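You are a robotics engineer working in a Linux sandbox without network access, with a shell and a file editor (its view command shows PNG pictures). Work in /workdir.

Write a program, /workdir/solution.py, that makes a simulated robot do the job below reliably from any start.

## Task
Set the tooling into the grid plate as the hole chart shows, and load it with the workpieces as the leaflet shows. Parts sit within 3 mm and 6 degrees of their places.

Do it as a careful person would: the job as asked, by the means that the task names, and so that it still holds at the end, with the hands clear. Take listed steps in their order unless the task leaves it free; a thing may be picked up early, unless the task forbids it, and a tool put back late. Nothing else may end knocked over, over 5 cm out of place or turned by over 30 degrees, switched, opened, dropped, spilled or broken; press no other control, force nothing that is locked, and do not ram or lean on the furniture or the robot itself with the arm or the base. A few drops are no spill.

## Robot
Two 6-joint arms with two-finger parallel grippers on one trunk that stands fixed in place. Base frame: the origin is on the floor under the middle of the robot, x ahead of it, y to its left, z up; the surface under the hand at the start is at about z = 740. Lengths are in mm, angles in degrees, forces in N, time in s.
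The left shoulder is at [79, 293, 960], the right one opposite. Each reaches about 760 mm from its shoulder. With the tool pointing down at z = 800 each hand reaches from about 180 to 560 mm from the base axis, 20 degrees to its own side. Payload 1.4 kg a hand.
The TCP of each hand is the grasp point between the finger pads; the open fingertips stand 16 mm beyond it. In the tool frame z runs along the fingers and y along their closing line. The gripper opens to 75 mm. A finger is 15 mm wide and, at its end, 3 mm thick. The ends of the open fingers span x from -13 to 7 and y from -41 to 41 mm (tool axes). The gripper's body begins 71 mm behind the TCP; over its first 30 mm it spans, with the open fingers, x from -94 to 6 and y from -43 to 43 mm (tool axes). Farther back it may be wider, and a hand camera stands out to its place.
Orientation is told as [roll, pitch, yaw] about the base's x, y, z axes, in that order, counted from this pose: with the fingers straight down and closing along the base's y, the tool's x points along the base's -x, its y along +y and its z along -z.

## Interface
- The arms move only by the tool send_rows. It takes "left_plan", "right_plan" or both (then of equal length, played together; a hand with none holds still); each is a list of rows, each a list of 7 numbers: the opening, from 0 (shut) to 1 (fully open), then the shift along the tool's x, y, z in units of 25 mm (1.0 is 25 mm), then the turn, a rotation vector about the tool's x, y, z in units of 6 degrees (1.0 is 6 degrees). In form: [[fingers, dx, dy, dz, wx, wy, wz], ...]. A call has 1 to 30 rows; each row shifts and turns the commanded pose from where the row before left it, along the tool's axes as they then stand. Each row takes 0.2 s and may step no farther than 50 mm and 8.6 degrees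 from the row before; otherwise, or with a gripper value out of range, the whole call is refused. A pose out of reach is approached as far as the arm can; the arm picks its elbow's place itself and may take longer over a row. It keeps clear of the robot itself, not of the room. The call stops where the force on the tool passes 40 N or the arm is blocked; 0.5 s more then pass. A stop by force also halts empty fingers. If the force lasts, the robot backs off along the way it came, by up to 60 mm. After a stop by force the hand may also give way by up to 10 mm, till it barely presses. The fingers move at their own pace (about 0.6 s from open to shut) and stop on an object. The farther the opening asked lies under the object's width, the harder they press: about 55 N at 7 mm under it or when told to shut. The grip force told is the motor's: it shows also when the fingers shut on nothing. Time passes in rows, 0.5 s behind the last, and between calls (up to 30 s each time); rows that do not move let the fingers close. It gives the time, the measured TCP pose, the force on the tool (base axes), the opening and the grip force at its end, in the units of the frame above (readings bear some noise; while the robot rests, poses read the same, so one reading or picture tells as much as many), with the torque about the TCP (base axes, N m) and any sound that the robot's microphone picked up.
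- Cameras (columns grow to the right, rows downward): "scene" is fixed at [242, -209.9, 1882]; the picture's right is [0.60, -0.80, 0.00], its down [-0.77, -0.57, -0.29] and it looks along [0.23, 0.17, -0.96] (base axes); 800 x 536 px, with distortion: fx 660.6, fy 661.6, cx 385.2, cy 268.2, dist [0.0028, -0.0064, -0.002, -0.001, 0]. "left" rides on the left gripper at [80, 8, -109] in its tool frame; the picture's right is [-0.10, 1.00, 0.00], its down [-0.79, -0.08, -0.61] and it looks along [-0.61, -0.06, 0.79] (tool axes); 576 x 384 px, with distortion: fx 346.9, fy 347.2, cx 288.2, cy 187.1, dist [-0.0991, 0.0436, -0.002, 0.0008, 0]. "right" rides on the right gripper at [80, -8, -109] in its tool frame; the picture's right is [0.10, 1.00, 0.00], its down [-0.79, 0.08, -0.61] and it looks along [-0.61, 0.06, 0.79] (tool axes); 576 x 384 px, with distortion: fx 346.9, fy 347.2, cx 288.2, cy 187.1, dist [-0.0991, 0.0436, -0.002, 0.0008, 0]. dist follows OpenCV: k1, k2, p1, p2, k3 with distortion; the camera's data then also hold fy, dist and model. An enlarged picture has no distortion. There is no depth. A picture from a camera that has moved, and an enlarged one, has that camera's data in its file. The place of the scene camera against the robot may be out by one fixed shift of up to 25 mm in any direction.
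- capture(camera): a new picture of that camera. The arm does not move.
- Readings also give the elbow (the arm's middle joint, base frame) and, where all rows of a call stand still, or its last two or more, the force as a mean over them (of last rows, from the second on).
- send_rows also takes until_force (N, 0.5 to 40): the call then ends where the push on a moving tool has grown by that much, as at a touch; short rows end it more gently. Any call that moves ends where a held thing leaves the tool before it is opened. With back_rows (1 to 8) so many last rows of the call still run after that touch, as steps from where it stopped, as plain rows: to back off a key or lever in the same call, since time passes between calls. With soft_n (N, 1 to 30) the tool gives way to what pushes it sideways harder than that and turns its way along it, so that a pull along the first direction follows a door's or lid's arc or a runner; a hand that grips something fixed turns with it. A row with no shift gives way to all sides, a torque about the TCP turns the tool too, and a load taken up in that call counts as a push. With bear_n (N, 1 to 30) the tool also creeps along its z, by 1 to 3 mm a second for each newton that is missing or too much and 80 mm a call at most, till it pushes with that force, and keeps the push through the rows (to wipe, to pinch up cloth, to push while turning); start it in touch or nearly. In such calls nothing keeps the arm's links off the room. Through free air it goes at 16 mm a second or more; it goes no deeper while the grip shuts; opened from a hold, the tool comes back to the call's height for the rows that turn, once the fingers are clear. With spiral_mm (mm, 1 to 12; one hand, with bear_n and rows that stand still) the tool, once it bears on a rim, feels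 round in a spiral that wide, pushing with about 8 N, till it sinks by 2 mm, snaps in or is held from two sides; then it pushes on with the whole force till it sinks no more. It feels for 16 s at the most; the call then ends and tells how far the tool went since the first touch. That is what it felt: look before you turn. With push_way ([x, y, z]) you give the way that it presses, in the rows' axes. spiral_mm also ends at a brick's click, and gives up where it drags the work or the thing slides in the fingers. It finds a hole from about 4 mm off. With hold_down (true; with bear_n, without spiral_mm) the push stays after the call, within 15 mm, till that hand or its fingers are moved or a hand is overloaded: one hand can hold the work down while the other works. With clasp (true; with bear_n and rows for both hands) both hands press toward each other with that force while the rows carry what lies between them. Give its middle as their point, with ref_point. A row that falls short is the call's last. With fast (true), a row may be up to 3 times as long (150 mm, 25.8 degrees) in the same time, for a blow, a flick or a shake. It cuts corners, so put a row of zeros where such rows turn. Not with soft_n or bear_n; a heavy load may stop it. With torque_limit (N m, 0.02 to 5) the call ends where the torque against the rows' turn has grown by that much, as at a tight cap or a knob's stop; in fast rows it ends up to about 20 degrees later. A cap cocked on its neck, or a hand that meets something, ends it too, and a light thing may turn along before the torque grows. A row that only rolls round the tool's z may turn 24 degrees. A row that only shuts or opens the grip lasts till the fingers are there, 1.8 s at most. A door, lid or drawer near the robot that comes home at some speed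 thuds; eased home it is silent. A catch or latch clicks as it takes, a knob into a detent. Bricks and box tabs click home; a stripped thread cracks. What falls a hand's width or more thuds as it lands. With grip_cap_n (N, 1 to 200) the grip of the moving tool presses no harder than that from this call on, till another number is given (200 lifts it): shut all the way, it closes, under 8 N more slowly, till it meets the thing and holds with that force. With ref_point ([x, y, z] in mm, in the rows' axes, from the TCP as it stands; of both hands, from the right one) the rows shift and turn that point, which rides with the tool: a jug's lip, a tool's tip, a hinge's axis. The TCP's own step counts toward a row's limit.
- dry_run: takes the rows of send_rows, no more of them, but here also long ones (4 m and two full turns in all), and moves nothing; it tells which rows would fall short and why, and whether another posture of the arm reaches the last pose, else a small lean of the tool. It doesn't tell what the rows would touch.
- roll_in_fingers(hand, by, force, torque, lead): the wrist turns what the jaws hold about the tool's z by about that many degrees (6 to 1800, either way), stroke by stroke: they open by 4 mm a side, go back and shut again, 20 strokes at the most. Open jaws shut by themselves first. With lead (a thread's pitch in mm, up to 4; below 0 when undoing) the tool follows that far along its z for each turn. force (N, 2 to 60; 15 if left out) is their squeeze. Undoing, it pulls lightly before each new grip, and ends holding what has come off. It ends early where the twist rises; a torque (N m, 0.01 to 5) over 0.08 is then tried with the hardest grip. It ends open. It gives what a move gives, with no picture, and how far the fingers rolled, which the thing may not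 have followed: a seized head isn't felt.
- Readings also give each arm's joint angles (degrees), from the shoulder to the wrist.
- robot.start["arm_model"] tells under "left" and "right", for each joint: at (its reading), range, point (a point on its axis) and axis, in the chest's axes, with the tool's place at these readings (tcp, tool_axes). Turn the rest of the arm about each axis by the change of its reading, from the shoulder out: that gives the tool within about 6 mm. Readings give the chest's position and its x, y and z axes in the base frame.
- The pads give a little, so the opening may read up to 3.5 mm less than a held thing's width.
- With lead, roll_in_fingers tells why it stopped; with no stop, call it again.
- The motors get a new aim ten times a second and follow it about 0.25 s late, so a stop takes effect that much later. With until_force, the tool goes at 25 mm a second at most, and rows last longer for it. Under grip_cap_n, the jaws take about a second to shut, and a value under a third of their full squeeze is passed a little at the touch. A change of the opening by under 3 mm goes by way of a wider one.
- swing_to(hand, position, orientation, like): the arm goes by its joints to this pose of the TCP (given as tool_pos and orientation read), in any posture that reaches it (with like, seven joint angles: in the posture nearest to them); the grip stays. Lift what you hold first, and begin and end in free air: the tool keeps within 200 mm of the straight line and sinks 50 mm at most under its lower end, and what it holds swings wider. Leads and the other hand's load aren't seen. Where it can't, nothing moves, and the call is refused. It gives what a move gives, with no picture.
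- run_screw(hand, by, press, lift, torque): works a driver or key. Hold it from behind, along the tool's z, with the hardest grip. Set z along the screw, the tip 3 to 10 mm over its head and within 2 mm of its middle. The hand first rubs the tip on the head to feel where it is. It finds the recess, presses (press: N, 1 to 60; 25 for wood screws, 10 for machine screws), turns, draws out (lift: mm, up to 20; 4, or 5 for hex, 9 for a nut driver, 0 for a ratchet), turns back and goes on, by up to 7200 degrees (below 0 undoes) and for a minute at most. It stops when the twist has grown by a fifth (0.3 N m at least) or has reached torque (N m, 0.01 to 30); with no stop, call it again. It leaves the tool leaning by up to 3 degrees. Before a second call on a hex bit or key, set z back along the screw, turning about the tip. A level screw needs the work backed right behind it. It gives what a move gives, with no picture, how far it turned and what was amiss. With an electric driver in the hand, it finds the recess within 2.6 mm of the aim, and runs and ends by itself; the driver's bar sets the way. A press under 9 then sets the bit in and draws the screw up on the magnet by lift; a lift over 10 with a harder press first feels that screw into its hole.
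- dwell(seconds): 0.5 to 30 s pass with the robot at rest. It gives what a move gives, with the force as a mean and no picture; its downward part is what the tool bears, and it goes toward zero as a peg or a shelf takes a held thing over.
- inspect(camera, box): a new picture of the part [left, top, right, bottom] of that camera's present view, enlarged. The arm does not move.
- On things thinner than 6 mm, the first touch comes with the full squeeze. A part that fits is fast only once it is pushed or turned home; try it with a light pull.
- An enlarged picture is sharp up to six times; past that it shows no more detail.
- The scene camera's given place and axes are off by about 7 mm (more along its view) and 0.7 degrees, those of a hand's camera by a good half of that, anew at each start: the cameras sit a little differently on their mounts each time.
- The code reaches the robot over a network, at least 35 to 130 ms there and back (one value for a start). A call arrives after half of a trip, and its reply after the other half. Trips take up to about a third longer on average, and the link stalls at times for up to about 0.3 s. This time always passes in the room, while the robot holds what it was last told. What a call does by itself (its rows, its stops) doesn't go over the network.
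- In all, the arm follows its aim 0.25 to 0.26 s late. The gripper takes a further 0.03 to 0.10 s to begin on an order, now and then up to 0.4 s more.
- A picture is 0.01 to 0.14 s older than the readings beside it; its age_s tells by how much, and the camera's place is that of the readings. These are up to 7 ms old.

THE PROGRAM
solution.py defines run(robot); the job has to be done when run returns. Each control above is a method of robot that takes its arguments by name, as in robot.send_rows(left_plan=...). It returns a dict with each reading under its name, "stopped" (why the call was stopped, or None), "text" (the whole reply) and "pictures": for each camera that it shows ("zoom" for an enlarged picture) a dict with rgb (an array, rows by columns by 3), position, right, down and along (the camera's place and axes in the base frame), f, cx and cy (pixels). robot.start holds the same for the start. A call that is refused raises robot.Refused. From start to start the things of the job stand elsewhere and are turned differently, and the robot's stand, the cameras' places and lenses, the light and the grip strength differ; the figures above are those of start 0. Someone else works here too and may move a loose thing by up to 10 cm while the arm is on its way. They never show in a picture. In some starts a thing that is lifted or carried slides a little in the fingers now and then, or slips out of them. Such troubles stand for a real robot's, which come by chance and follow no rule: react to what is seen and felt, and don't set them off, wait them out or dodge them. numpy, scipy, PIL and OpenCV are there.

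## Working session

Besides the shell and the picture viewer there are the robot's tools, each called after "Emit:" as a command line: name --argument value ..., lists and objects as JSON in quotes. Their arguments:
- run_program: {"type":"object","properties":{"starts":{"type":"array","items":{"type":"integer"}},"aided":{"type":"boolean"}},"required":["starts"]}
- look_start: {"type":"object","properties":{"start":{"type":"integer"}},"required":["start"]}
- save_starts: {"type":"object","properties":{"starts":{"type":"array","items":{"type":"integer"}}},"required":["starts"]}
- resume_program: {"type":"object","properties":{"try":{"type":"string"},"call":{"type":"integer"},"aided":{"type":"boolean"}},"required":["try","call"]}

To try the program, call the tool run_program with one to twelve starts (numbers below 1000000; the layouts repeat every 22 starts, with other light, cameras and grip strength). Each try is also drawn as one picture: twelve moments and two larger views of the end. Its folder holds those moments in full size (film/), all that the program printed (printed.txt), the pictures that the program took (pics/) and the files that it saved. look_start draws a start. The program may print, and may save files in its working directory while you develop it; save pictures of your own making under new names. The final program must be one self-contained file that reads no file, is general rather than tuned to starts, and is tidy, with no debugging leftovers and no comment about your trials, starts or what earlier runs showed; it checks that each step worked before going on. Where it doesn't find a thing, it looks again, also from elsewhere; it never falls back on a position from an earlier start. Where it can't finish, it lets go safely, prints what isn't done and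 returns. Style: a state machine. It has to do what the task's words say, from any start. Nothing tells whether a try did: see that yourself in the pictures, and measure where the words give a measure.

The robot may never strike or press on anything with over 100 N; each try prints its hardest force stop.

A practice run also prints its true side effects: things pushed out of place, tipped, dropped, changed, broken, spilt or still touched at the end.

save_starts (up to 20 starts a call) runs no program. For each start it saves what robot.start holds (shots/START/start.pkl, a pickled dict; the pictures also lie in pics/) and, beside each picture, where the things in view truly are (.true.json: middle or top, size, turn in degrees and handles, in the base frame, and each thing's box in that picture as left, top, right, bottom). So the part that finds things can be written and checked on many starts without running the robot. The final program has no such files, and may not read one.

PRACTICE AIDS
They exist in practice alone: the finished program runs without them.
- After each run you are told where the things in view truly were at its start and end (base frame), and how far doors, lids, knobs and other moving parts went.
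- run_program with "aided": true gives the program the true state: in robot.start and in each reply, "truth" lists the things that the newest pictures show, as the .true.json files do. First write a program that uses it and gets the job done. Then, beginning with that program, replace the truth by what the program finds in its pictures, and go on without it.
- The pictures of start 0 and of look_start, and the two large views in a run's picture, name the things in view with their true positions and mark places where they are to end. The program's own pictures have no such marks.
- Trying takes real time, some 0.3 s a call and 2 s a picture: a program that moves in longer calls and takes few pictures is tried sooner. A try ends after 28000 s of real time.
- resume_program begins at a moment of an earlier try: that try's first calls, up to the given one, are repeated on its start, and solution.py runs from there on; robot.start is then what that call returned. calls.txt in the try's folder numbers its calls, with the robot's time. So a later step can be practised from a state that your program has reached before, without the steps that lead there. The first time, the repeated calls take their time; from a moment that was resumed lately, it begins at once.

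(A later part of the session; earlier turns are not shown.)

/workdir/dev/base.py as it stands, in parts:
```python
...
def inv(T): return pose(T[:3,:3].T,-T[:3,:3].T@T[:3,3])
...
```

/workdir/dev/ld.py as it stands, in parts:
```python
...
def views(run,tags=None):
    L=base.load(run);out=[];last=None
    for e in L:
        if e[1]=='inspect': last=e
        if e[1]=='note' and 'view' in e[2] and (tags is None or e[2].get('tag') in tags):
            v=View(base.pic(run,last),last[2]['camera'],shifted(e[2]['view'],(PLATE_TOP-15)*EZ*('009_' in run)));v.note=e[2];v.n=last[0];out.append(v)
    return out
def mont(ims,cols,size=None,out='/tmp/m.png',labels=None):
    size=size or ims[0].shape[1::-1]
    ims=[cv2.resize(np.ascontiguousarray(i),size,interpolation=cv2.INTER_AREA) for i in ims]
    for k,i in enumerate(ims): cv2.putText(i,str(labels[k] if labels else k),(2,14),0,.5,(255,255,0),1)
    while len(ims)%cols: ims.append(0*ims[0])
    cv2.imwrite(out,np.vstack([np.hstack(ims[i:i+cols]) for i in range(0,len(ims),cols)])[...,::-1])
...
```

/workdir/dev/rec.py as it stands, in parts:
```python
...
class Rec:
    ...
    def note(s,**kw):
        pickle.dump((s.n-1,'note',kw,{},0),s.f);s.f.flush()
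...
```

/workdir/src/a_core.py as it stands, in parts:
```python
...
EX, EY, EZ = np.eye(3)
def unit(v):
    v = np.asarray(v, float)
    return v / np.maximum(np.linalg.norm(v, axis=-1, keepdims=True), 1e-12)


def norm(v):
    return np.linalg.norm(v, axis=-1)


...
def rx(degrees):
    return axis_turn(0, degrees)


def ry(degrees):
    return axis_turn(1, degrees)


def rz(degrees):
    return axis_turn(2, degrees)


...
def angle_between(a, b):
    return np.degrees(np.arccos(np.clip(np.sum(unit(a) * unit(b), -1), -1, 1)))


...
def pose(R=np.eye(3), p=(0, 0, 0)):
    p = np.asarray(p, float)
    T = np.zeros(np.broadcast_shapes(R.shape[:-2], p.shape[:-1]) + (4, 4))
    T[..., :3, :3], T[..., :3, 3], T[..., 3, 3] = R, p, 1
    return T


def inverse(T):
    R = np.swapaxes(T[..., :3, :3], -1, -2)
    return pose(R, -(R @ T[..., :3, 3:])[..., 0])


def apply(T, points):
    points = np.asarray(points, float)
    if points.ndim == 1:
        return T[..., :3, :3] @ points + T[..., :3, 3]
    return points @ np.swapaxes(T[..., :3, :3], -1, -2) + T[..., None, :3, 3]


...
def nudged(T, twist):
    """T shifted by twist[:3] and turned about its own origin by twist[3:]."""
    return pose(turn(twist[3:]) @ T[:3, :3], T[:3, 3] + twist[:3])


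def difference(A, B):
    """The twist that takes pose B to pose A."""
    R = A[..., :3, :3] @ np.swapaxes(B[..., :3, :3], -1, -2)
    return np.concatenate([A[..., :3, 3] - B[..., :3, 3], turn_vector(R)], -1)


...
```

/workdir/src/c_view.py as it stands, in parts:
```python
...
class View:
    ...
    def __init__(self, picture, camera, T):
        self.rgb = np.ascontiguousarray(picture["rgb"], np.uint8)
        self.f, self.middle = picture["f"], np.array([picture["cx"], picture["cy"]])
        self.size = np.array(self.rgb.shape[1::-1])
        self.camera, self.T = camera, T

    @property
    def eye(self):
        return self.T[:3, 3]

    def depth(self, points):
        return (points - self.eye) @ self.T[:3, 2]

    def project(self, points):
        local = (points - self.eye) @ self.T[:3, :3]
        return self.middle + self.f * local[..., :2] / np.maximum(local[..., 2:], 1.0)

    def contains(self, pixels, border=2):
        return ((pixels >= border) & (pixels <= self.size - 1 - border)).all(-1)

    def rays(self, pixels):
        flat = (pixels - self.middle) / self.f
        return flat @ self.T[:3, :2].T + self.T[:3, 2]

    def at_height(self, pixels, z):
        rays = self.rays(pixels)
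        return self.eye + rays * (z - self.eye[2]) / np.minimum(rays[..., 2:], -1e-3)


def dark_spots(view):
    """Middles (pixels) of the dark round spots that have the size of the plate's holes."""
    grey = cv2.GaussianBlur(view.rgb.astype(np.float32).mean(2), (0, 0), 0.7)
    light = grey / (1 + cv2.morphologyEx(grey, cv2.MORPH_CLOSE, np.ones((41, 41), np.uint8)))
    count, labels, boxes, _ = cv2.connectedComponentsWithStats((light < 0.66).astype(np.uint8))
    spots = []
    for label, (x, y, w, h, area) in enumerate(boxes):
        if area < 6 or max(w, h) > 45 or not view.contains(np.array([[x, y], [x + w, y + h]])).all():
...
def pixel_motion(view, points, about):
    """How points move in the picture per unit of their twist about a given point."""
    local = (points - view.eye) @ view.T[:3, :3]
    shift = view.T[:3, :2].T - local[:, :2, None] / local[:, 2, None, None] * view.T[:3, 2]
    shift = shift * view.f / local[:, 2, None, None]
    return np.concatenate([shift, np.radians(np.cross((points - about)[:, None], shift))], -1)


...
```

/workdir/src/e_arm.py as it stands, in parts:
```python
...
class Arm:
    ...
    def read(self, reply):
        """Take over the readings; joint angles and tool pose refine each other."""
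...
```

View /tmp/m.png

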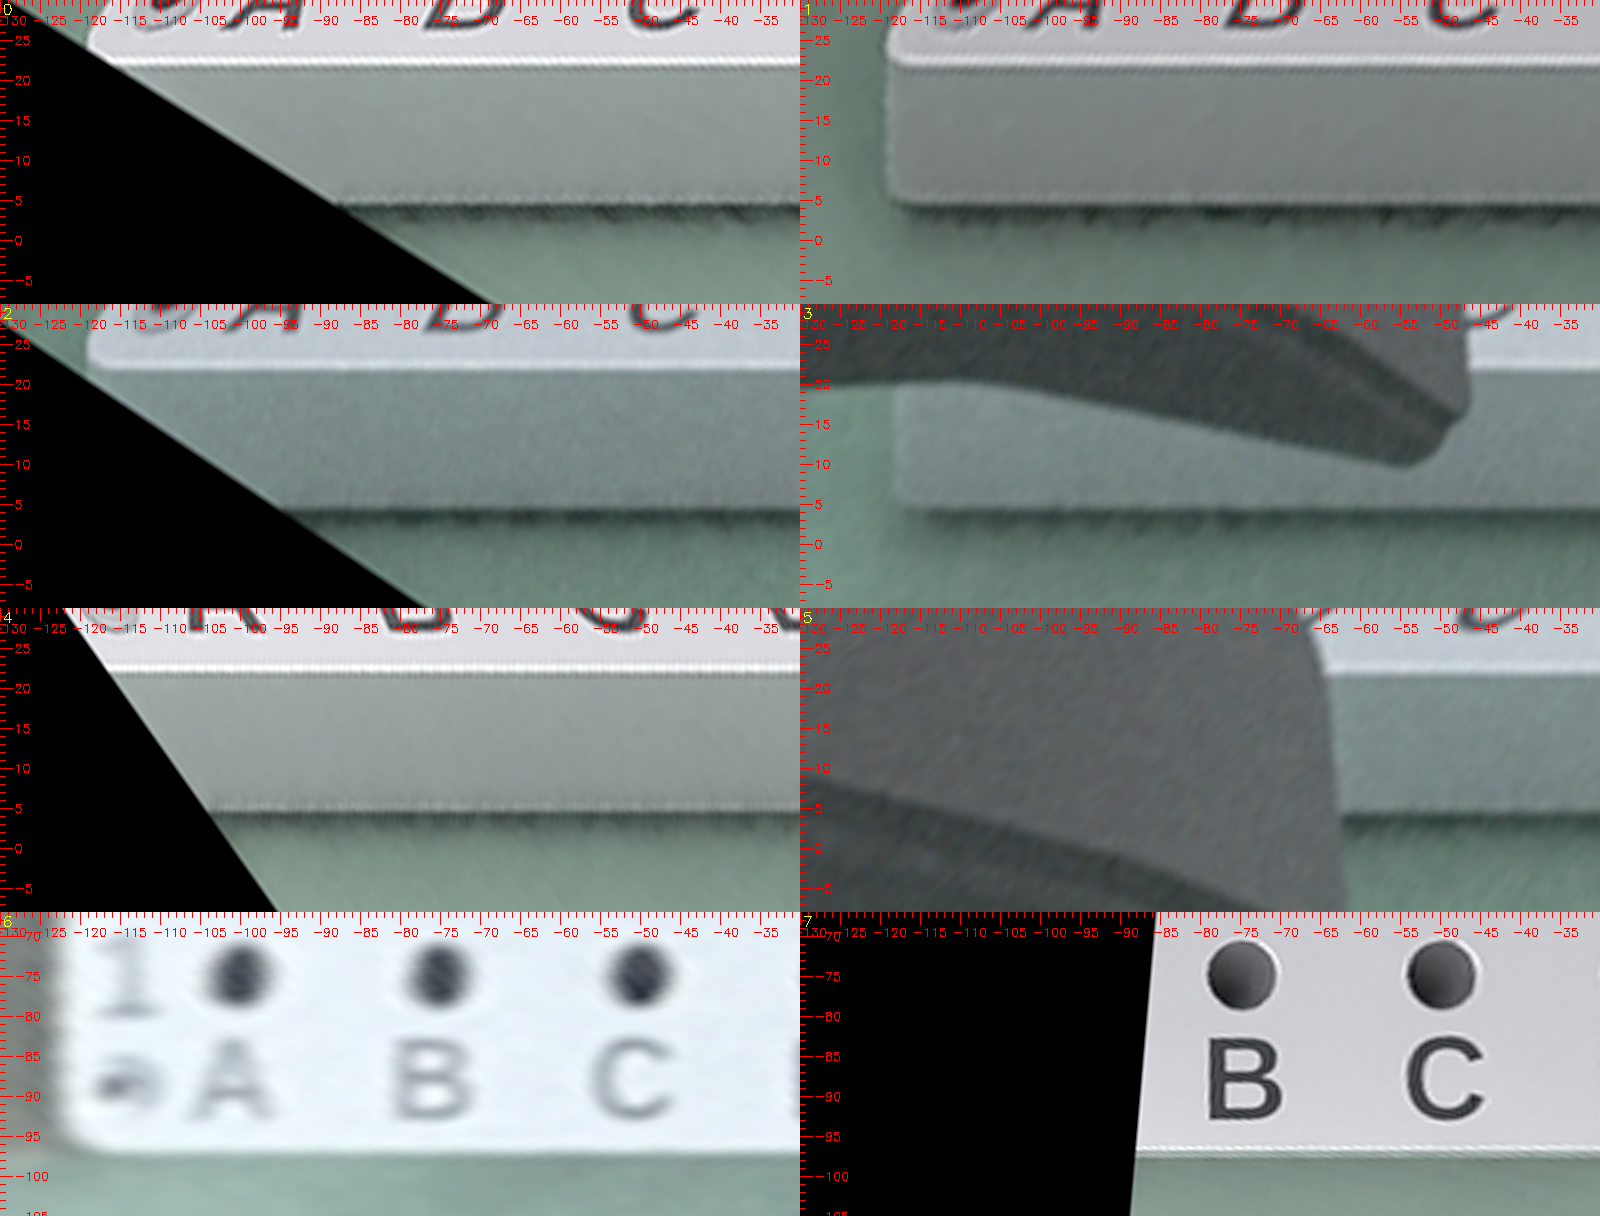

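```bash
cd /workdir && cat > src/b_shapes.py <<'E'
from a_core import *  # dev
# ----------------------------------------------------------------------- shapes


def circle(radius, z, at=(0, 0), count=24):
    return rz(np.arange(count) * 360 / count) @ [radius, 0, z] + [*at, 0]


def turned(*profile, at=(0, 0)):
    """Corners of a round piece whose profile is given as (radius, z) pairs."""
    count = 28 if max(radius for radius, _ in profile) > 5 else 16
    return np.vstack([circle(radius, z, at, count) for radius, z in profile])


def slab(length, width, bottom, top, rounding=0.0, at=(0, 0)):
    """Corners of a block whose upright edges may be rounded."""
    signs = np.array(list(itertools.product((-1, 1), repeat=2)))
    middles = signs * (np.array([length, width]) / 2 - rounding) + at
    return np.vstack([circle(rounding, z, middle, 12) for middle in middles for z in (bottom, top)])


class Shape:
    """A rigid thing made of convex pieces, with points along its edges and on its skin.

    Pieces are (colour, corners) pairs; rims are the (radius, z, place) of holes.  The
    origin moves to the middle of the bounding box.
    """

    def __init__(self, pieces, rims=(), spacing=2.0):
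        corners = np.vstack([points for _, points in pieces])
        self.half = np.ptp(corners, axis=0) / 2
        self.middle = corners.min(0) + self.half
        self.corners, self.radius = corners - self.middle, norm(corners - self.middle).max()
        self.colour = pieces[0][0]
        hulls = [ConvexHull(np.unique((points - self.middle).round(9), axis=0)) for _, points in pieces]
        solids = [hull.equations[np.unique(hull.equations.round(3), axis=0, return_index=True)[1]]
                  for hull in hulls]
        self.planes = np.vstack(solids).astype(np.float32)
        self.firsts = np.cumsum([0] + [len(solid) for solid in solids[:-1]])
        edges, skin = [], []
        for index, hull in enumerate(hulls):
            coloured = pieces[index][0] == self.colour
            for rows, kept in ((self.edges_of(hull, spacing), edges), (self.skin_of(hull, spacing), skin)):
                outside = (np.delete(self.distances(rows[:, :3]), index, 1) > 0.01).all(1)
                kept.append(np.column_stack([rows[outside], np.full(outside.sum(), coloured)]))
        for radius, z, at in rims:
            spokes = circle(1, 0, count=max(10, int(6 * radius / spacing)))
            face = np.sign(z - self.middle[2]) * EZ + 0 * spokes
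            edges.append(np.column_stack([spokes * radius + [*at, z] - self.middle, np.cross(face, spokes),
                                          face, face, np.zeros(len(spokes))]))
        self.edges, self.skin = np.vstack(edges), np.vstack(skin)
        bend = angle_between(self.edges[:, 6:9], self.edges[:, 9:12])
        self.sharp = (bend > 35) | (bend < 0.1)

    @staticmethod
    def edges_of(hull, spacing):
        """Rows of point, direction and the normals of the two faces that meet there."""
        rows = []
        for face, neighbours in enumerate(hull.neighbors):
            for corner, other in enumerate(neighbours):
                normals = hull.equations[[face, other], :3]
                if other > face and normals[0] @ normals[1] < 0.9999:
                    a, b = hull.points[np.delete(hull.simplices[face], corner)]
                    count = max(1, round(norm(b - a) / spacing))
                    rows += [[*a + (b - a) * (k + 0.5) / count, *unit(b - a), *normals.ravel()]
                             for k in range(count)]
        return np.array(rows)

    @staticmethod
    def skin_of(hull, spacing):
        """Rows of point and normal, strewn evenly over the faces."""
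        triangles = hull.points[hull.simplices]
        area = np.cumsum(norm(np.cross(triangles[:, 1] - triangles[:, 0], triangles[:, 2] - triangles[:, 0])))
        faces = np.searchsorted(area, np.arange(0.1, area[-1], 6 * spacing ** 2))
        shares = np.random.default_rng(0).dirichlet(np.ones(3), len(faces))
        return np.column_stack([(shares[:, None] @ triangles[faces])[:, 0], hull.equations[faces, :3]])

    def heights(self, points):
        return points.astype(np.float32) @ self.planes[:, :3].T + self.planes[:, 3]

    def distances(self, points):
        """Distance of each point from each piece; negative inside."""
        return np.maximum.reduceat(self.heights(points), self.firsts, -1)

    def crossings(self, points, eye):
        """For rays from the eye through points: whether the shape is before, and whether behind, them."""
        at_point = self.heights(points) + 0.08
        slope = self.heights(eye) + 0.08 - at_point
        share = -at_point / np.where(abs(slope) < 1e-6, 1e-6, slope)
        enter = np.maximum.reduceat(np.where(slope < 0, share, -9), self.firsts, -1)
        leave = np.minimum.reduceat(np.where(slope < 0, 1, share), self.firsts, -1)
        return ((enter < leave) & (leave > 0)).any(-1), (enter < leave).any(-1)

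    def outline(self, eye, most=150):
        """Edge points seen from eye, their outward directions across the line of sight,
        and which of them part the shape's own colour from the background."""
        sight = eye - self.edges[:, :3]
        first, second = (np.einsum("ij,ij->i", self.edges[:, k:k + 3], sight) > 0 for k in (6, 9))
        chosen = np.flatnonzero((first != second) | (self.sharp & first))
        chosen = chosen[np.linspace(0, len(chosen) - 1, min(most, len(chosen))).astype(int)]
        edges = self.edges[chosen]
        outward = unit(np.cross(edges[:, 3:6], sight[chosen]))
        outward *= np.where(np.sum(outward * (edges[:, 6:9] + edges[:, 9:12]), 1) < 0, -1, 1)[:, None]
        hidden, backed = self.crossings(edges[:, :3], eye)
        return edges[~hidden, :3], outward[~hidden], (~backed & (edges[:, 12] > 0))[~hidden]


PIN = 9.0


def pin(x=0.0, y=0.0):
    return "steel", turned((2.8, 0), (4, 1.5), (4, PIN), at=(x, y))


def vee_half(side):
    return "black", np.array([[side * x, y, z] for y in (-10, 10)
                              for x, z in ((0, PIN), (33, PIN), (33, 36), (14, 36), (0, 22))], float)


VEE = Shape([vee_half(-1), vee_half(1), pin(-25), pin(25)], spacing=3)
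STUD = Shape([("steel", turned((6.5, PIN), (6.5, 25))), pin(),
              ("steel", turned((2, 25), (2, 29.5), (0.8, 33)))], spacing=1.5)
MANDREL = Shape([("steel", turned((15, PIN), (15, 20.5))), pin(),
                 ("steel", turned((10, 20.5), (10, 32), (8, 34)))])
NEST = Shape([("black", slab(38, 110, PIN, 24, 3)), pin(y=-37.5), pin(y=37.5)],
             [(12.5, 24, (0, y)) for y in (-35, 0, 35)], spacing=4)
SHAFT = Shape([("steel", turned((12, -25), (12, 25))), ("steel", turned((8, -60), (8, 60)))], spacing=3)
NAMEPLATE = Shape([("red", slab(40, 90, 0, 3, 3))],
                  [(3, z, (x, y)) for x in (-12.5, 12.5) for y in (-37.5, 37.5) for z in (0, 3)], spacing=3)
RINGS = {colour: Shape([(colour, turned((18, 0), (18, 14)))], [(10.4, z, (0, 0)) for z in (0, 14)])
         for colour in ("brass", "black")}
KNOBS = {colour: Shape([(colour, turned((12, 0), (12, 6.5))), (colour, turned((12, 7), (12, 18), (10.3, 20)))])
         for colour in ("green", "blue", "orange")}
E
sed -i '1s/.*/from b_shapes import *  # dev/' src/c_view.py
python - <<'E'
import re
s=open('/workdir/src/c_view.py').read()
s=s.replace('''        self.camera, self.T = camera, T

''','''        self.camera, self.T = camera, T
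        self.doubt, self.own_hand, self.levels = 1.0, [], [self.rgb.astype(np.float32)]

''')
s=s.replace('''        return self.eye + rays * (z - self.eye[2]) / np.minimum(rays[..., 2:], -1e-3)
''','''        return self.eye + rays * (z - self.eye[2]) / np.minimum(rays[..., 2:], -1e-3)

    def sample(self, pixels, blur=1.0):
        """Colours at a two-dimensional array of pixels, smoothed over about blur pixels."""
        level = int(np.clip(np.log2(blur) + 0.3, 0, 4))
        while len(self.levels) <= level:
            self.levels.append(cv2.pyrDown(self.levels[-1]))
        return cv2.remap(self.levels[level], (pixels / 2 ** level).astype(np.float32), None,
                         cv2.INTER_LINEAR, borderMode=cv2.BORDER_REPLICATE)
''')
open('/workdir/src/c_view.py','w').write(s)
E
cat > src/d_fit.py <<'E'
from c_view import *  # dev
# -------------------------------------------------------------- outline fitting


def hidden_by(bodies, points, eye):
    """Which points are hidden from the eye by any of the (shape, pose) bodies."""
    hidden = np.zeros(len(points), bool)
    sight = unit(points - eye)
    for shape, T in bodies:
        offset = T[:3, 3] - eye
        near = ~hidden & (offset @ offset - (sight @ offset) ** 2 < shape.radius ** 2)
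        if near.any():
            hidden[near] = shape.crossings((points[near] - T[:3, 3]) @ T[:3, :3], -offset @ T[:3, :3])[0]
    return hidden


class Edges:
    """The picture's edges on short lines across a shape's expected outline."""

    TAPS = np.arange(-11, 12)

    def __init__(self, view, shape, T, reach, others):
        points, outward, bounding = shape.outline(apply(inverse(T), view.eye))
        points, outward = apply(T, points), outward @ T[:3, :3].T
        seen = view.contains(view.project(points), 3) & ~hidden_by(others + view.own_hand, points, view.eye)
        self.view, self.count, self.share_seen = view, seen.sum(), seen.mean()
        if self.count < 8:
            return
        points, outward, bounding = points[seen], outward[seen], bounding[seen]
        self.grain = view.depth(T[:3, 3]) / view.f
        self.step = max(reach / 9, 0.7 * self.grain)
        pixels, motion = view.project(points), pixel_motion(view, points, T[:3, 3])
        along = unit((motion[..., :3] @ np.cross(outward, points - view.eye)[..., None])[..., 0])
        self.across = np.column_stack([-along[:, 1], along[:, 0]])
        self.motion = (self.across[:, None] @ motion)[:, 0] * self.grain
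        self.pixels = pixels  # dev
        stride = self.step / self.grain
        lines = pixels[:, None] + self.across[:, None] * self.TAPS[:, None] * stride
        colours = [view.sample(lines + along[:, None] * side * stride, stride) for side in (-1, 0, 1)]
        mean = sum(colours) / 3
        rise = norm(mean[:, 2:] - mean[:, :-2])
        before, peak, after = rise[:, :-2], rise[:, 1:-1], rise[:, 2:]
        strength = np.maximum(peak - 1.2 * norm(colours[2] - colours[0])[:, 2:-2], 0)
        self.weight = ((peak >= before) & (peak > after)) * strength ** 2 / (strength ** 2 + 7.0 ** 2)
        self.weight *= 0.4 + 0.6 * peak / (peak.max(1, keepdims=True) + 1e-3)
        between = np.clip((after - before) / np.maximum(4 * peak - 2 * (before + after), 1e-3), -0.5, 0.5)
        self.offset = (self.TAPS[2:-2] + between) * self.step

    def pull(self, expected, width):
        """For each line: how far its likely edge is from expected (mm), and how sure that is."""
        miss = self.offset - expected[:, None]
        odds = self.weight * np.exp(-0.5 * (miss / (width * self.step)) ** 2)
        total = odds.sum(1)
        return (odds * miss).sum(1) / (total + 1e-9), total / (total + 0.15)


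class Fit:
    """A shape's pose, refined until its outline lies on the edges of the views.

    The pose is drawn toward the guess as the covariance spread of its twist allows.
    """

    def __init__(self, shape, guess, spread, views, others=(), reaches=(5, 2.5, 1.2)):
        self.shape, self.T, self.spread, self.support = shape, guess, spread, 0.0
        for reach in reaches:
            self.edges = [e for e in (Edges(view, shape, self.T, reach, list(others)) for view in views)
                          if e.count >= 8]
            if not self.edges:
                return
            self.refine(guess, np.linalg.inv(spread))

    def refine(self, guess, stiffness):
        size = 6 + 2 * len(self.edges)
        prior = np.diag(np.repeat([0.0] * 3 + [e.view.doubt ** -2 for e in self.edges], 2))
        prior[:6, :6] = stiffness
        wanted, x = np.zeros(size), np.zeros(size)
        wanted[:6] = difference(guess, self.T)
        slopes = [np.zeros((e.count, size)) for e in self.edges]
        for k, (J, e) in enumerate(zip(slopes, self.edges)):
            J[:, :6], J[:, 6 + 2 * k:8 + 2 * k] = e.motion, e.across
        for width in (5, 4, 3, 2.2, 1.6, 1.2, 1.2):
            H, g, sure = prior.copy(), prior @ (wanted - x), []
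            for J, e in zip(slopes, self.edges):
                miss, e.sure = e.pull(J @ x, width)
                weight = e.sure / (width * e.step * 1.2) ** 2
                H += (J.T * weight) @ J
                g += (J.T * weight) @ miss
                sure.append(e.sure)
            x += np.linalg.solve(H, g)
        self.T, self.spread = nudged(self.T, x[:6]), np.linalg.inv(H)[:6, :6]
        self.support = np.concatenate(sure).mean()
        self.shifts = x[6:].reshape(-1, 2)  # dev


def spread_of(*sizes):
    return np.diag(np.square(np.array(sizes, float)))
E
cat >> dev/ld.py <<'E'
from d_fit import *
np.set_printoptions(precision=2,suppress=True,linewidth=200)
def shape_of(name):
    w=name.split()
    return {'vee':VEE,'support':STUD,'ring':MANDREL,'knob':NEST,'stepped':SHAFT,'blank':NAMEPLATE}.get(w[0]) or (RINGS if 'ring' in name else KNOBS)[w[0]]
def overlay(v,bodies,sc=1,gam=.7,shift=(0,0),im=None,col=(255,0,255),others=(),flip=True):
    if im is None: im=cv2.resize((255*(v.rgb/255.)**gam).astype(np.uint8),None,fx=sc,fy=sc,interpolation=cv2.INTER_CUBIC)
    for s,T in bodies:
        p,o,b=s.outline(apply(inverse(T),v.eye),1000);P=apply(T,p);h=hidden_by(list(others),P,v.eye)|(v.depth(P)<5)
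        for (x,y),bb in zip((v.project(P[~h])+shift+.5)*sc-.5,b[~h]):
            if abs(x)<1e4 and abs(y)<1e4: cv2.circle(im,(int(x*8),int(y*8)),8,col if bb else (255,255,0),-1,cv2.LINE_AA,3)
    return im[::-1,::-1].copy() if flip and v.camera!='scene' else im
def show(f,sc=1):
    return [overlay(e.view,[(f.shape,f.T)],sc,shift=s/e.grain) for e,s in zip(f.edges,f.shifts)]
E
cat > dev/m1.py <<'E'
import sys;sys.path.insert(0,'/workdir/dev')
from ld import *
import time
run=sys.argv[1];sel=sys.argv[2].split(',')
V=views('runs/009_start'+run,('part',))
G={}
for v in V: G.setdefault(str(v.note['t']['centre']),[]).append(v)
ims=[];lab=[]
for g in G.values():
    t=g[0].note['t'];s=shape_of(t['name']);X=g[0].note['X']
    if not any(k in t['name'] for k in sel): continue
    if run=='3': X=rz(-.6)@X*[1,.995,1]+[-2,-4,0]
    t0=time.time();best=None
    for yaw in (np.arange(0,360,20) if s in(VEE,NEST,SHAFT,NAMEPLATE) or t.get('tilt',0)>3 else [0]):
      for R in ([ry(90)] if s is SHAFT else [rx(t.get('tilt',0))]):
        f=Fit(s,pose(rz(yaw)@R,X),spread_of(10,10,5,5,5,20),g,reaches=(10,6,3))
        f=Fit(s,f.T,spread_of(10,10,5,5,5,20),g,reaches=(3,1.5,1))
        if best is None or f.support>best.support: best=f
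    f=best;print(t['name'],f.T[:3,3],X,'tilt %.1f'%angle_between(f.T[:3,2],EZ),t.get('tilt'),'sup %.2f'%f.support,f.shifts.ravel(),np.sqrt(np.diag(f.spread)),'%.2f'%(time.time()-t0))
    ims+=show(f);lab+=[t['name']]*len(f.edges)
mont(ims,3,(576,384),labels=lab)
E
python dev/m1.py 3 vee,mandrel
```

```text
vee block [-56.97 417.43   9.72] [-58.09 415.5   10.  ] tilt 90.2 90 sup 0.58 [ 0.34  0.66  0.11  0.63 -0.59  0.56] [0.27 0.37 0.42 0.13 0.1  0.07] 0.71
vee block [-183.15  403.37   16.66] [-184.03  402.98   18.  ] tilt 0.1 0 sup 0.70 [-1.48  0.24  0.83  1.42  0.15  0.56] [0.19 0.24 0.47 0.09 0.11 0.07] 0.73
ring mandrel [ 59.3  460.07  18.44] [ 56.7  459.82  17.  ] tilt 1.7 0 sup 0.40 [ 0.41  1.03 -0.53 -1.12 -0.6   0.16] [0.28 0.4  0.6  0.15 0.2  1.44] 0.04
ring mandrel [-165.44   72.48   16.87] [-164.47   71.73   17.  ] tilt 0.2 0 sup 0.60 [0.22 0.28 0.91 1.13 0.26 0.03] [0.36 0.37 0.49 0.16 0.15 1.27] 0.04
```

View /tmp/m.png

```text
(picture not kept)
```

```bash
cd /workdir && python - <<'E'
s=open('/workdir/src/d_fit.py').read()
s=s.replace("def __init__(self, view, shape, T, reach, others):","def __init__(self, view, shift, shape, T, reach, others):")
s=s.replace("pixels, motion = view.project(points), pixel_motion","pixels, motion = view.project(points) + shift / self.grain, pixel_motion")
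s=s.replace('''        for reach in reaches:
            self.edges = [e for e in (Edges(view, shape, self.T, reach, list(others)) for view in views)
                          if e.count >= 8]
''','''        self.shifts = {view: np.zeros(2) for view in views}
        for reach in reaches:
            edges = [Edges(view, self.shifts[view], shape, self.T, reach, list(others)) for view in views]
            self.edges = [e for e in edges if e.count >= 8]
''')
s=s.replace('''        wanted, x = np.zeros(size), np.zeros(size)
        wanted[:6] = difference(guess, self.T)
''','''        wanted = np.concatenate([difference(guess, self.T)] + [-self.shifts[e.view] for e in self.edges])
        x = np.zeros(size)
''')
s=s.replace('''        self.shifts = x[6:].reshape(-1, 2)  # dev
''','''        for e, shift in zip(self.edges, x[6:].reshape(-1, 2)):
            self.shifts[e.view] += shift
''')
open('/workdir/src/d_fit.py','w').write(s)
s=open('/workdir/dev/ld.py').read()
s=s.replace("shift=s/e.grain) for e,s in zip(f.edges,f.shifts)]","shift=f.shifts[e.view]/e.grain) for e in f.edges]")
open('/workdir/dev/ld.py','w').write(s)
s=open('/workdir/src/b_shapes.py').read()
s=s.replace("PIN = 9.0","PIN = 10.0").replace("(15, PIN), (15, 20.5)","(15, PIN), (15, 21.2), (14.2, 22)").replace("(10, 20.5)","(10, 22)").replace("(6.5, PIN), (6.5, 25)","(6.5, PIN), (6.5, 25.5)").replace("(2, 25), (2, 29.5)","(2, 25.5), (2, 30)")
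open('/workdir/src/b_shapes.py','w').write(s)
E
sed -i 's/f.shifts.ravel()/np.ravel(list(f.shifts.values()))/' dev/m1.py
python dev/m1.py 3 nest,shaft,blank,brass,green
```

```text
stepped shaft [  26.76 -165.47   23.62] [  28.65 -164.18   24.  ] tilt 89.9 11 sup 0.71 [ 0.67  0.37 -0.22  0.52 -0.52  0.23] [0.21 0.28 0.51 2.28 1.32 0.05] 0.77
blank nameplate [   1.16 -312.89   19.57] [   3.33 -309.57   21.  ] tilt 0.8 0 sup 0.69 [-0.03  0.38  1.25  1.61  0.31  0.88] [0.22 0.18 0.35 0.07 0.14 0.09] 0.79
brass bearing ring [  64.52 -257.29   18.23] [  65.06 -252.57   19.  ] tilt 0.5 0 sup 0.78 [-1.53  2.2   3.57  0.67  2.27  1.85] [0.29 0.33 0.42 0.13 0.15 0.85] 0.04
knob nest [-123.79  135.32   10.69] [-125.78  138.58   13.  ] tilt 15.7 31 sup 0.37 [-0.19  0.17 -0.72  1.51  0.39 -1.59] [0.34 0.45 0.56 0.25 0.17 0.1 ] 0.74
green knob [-156.8  -206.3     9.47] [-155.17 -203.85   10.  ] tilt 0.3 0 sup 0.65 [-0.74  0.94  1.43  1.26  0.05  0.05] [0.39 0.43 0.5  0.16 0.18 2.21] 0.04
```

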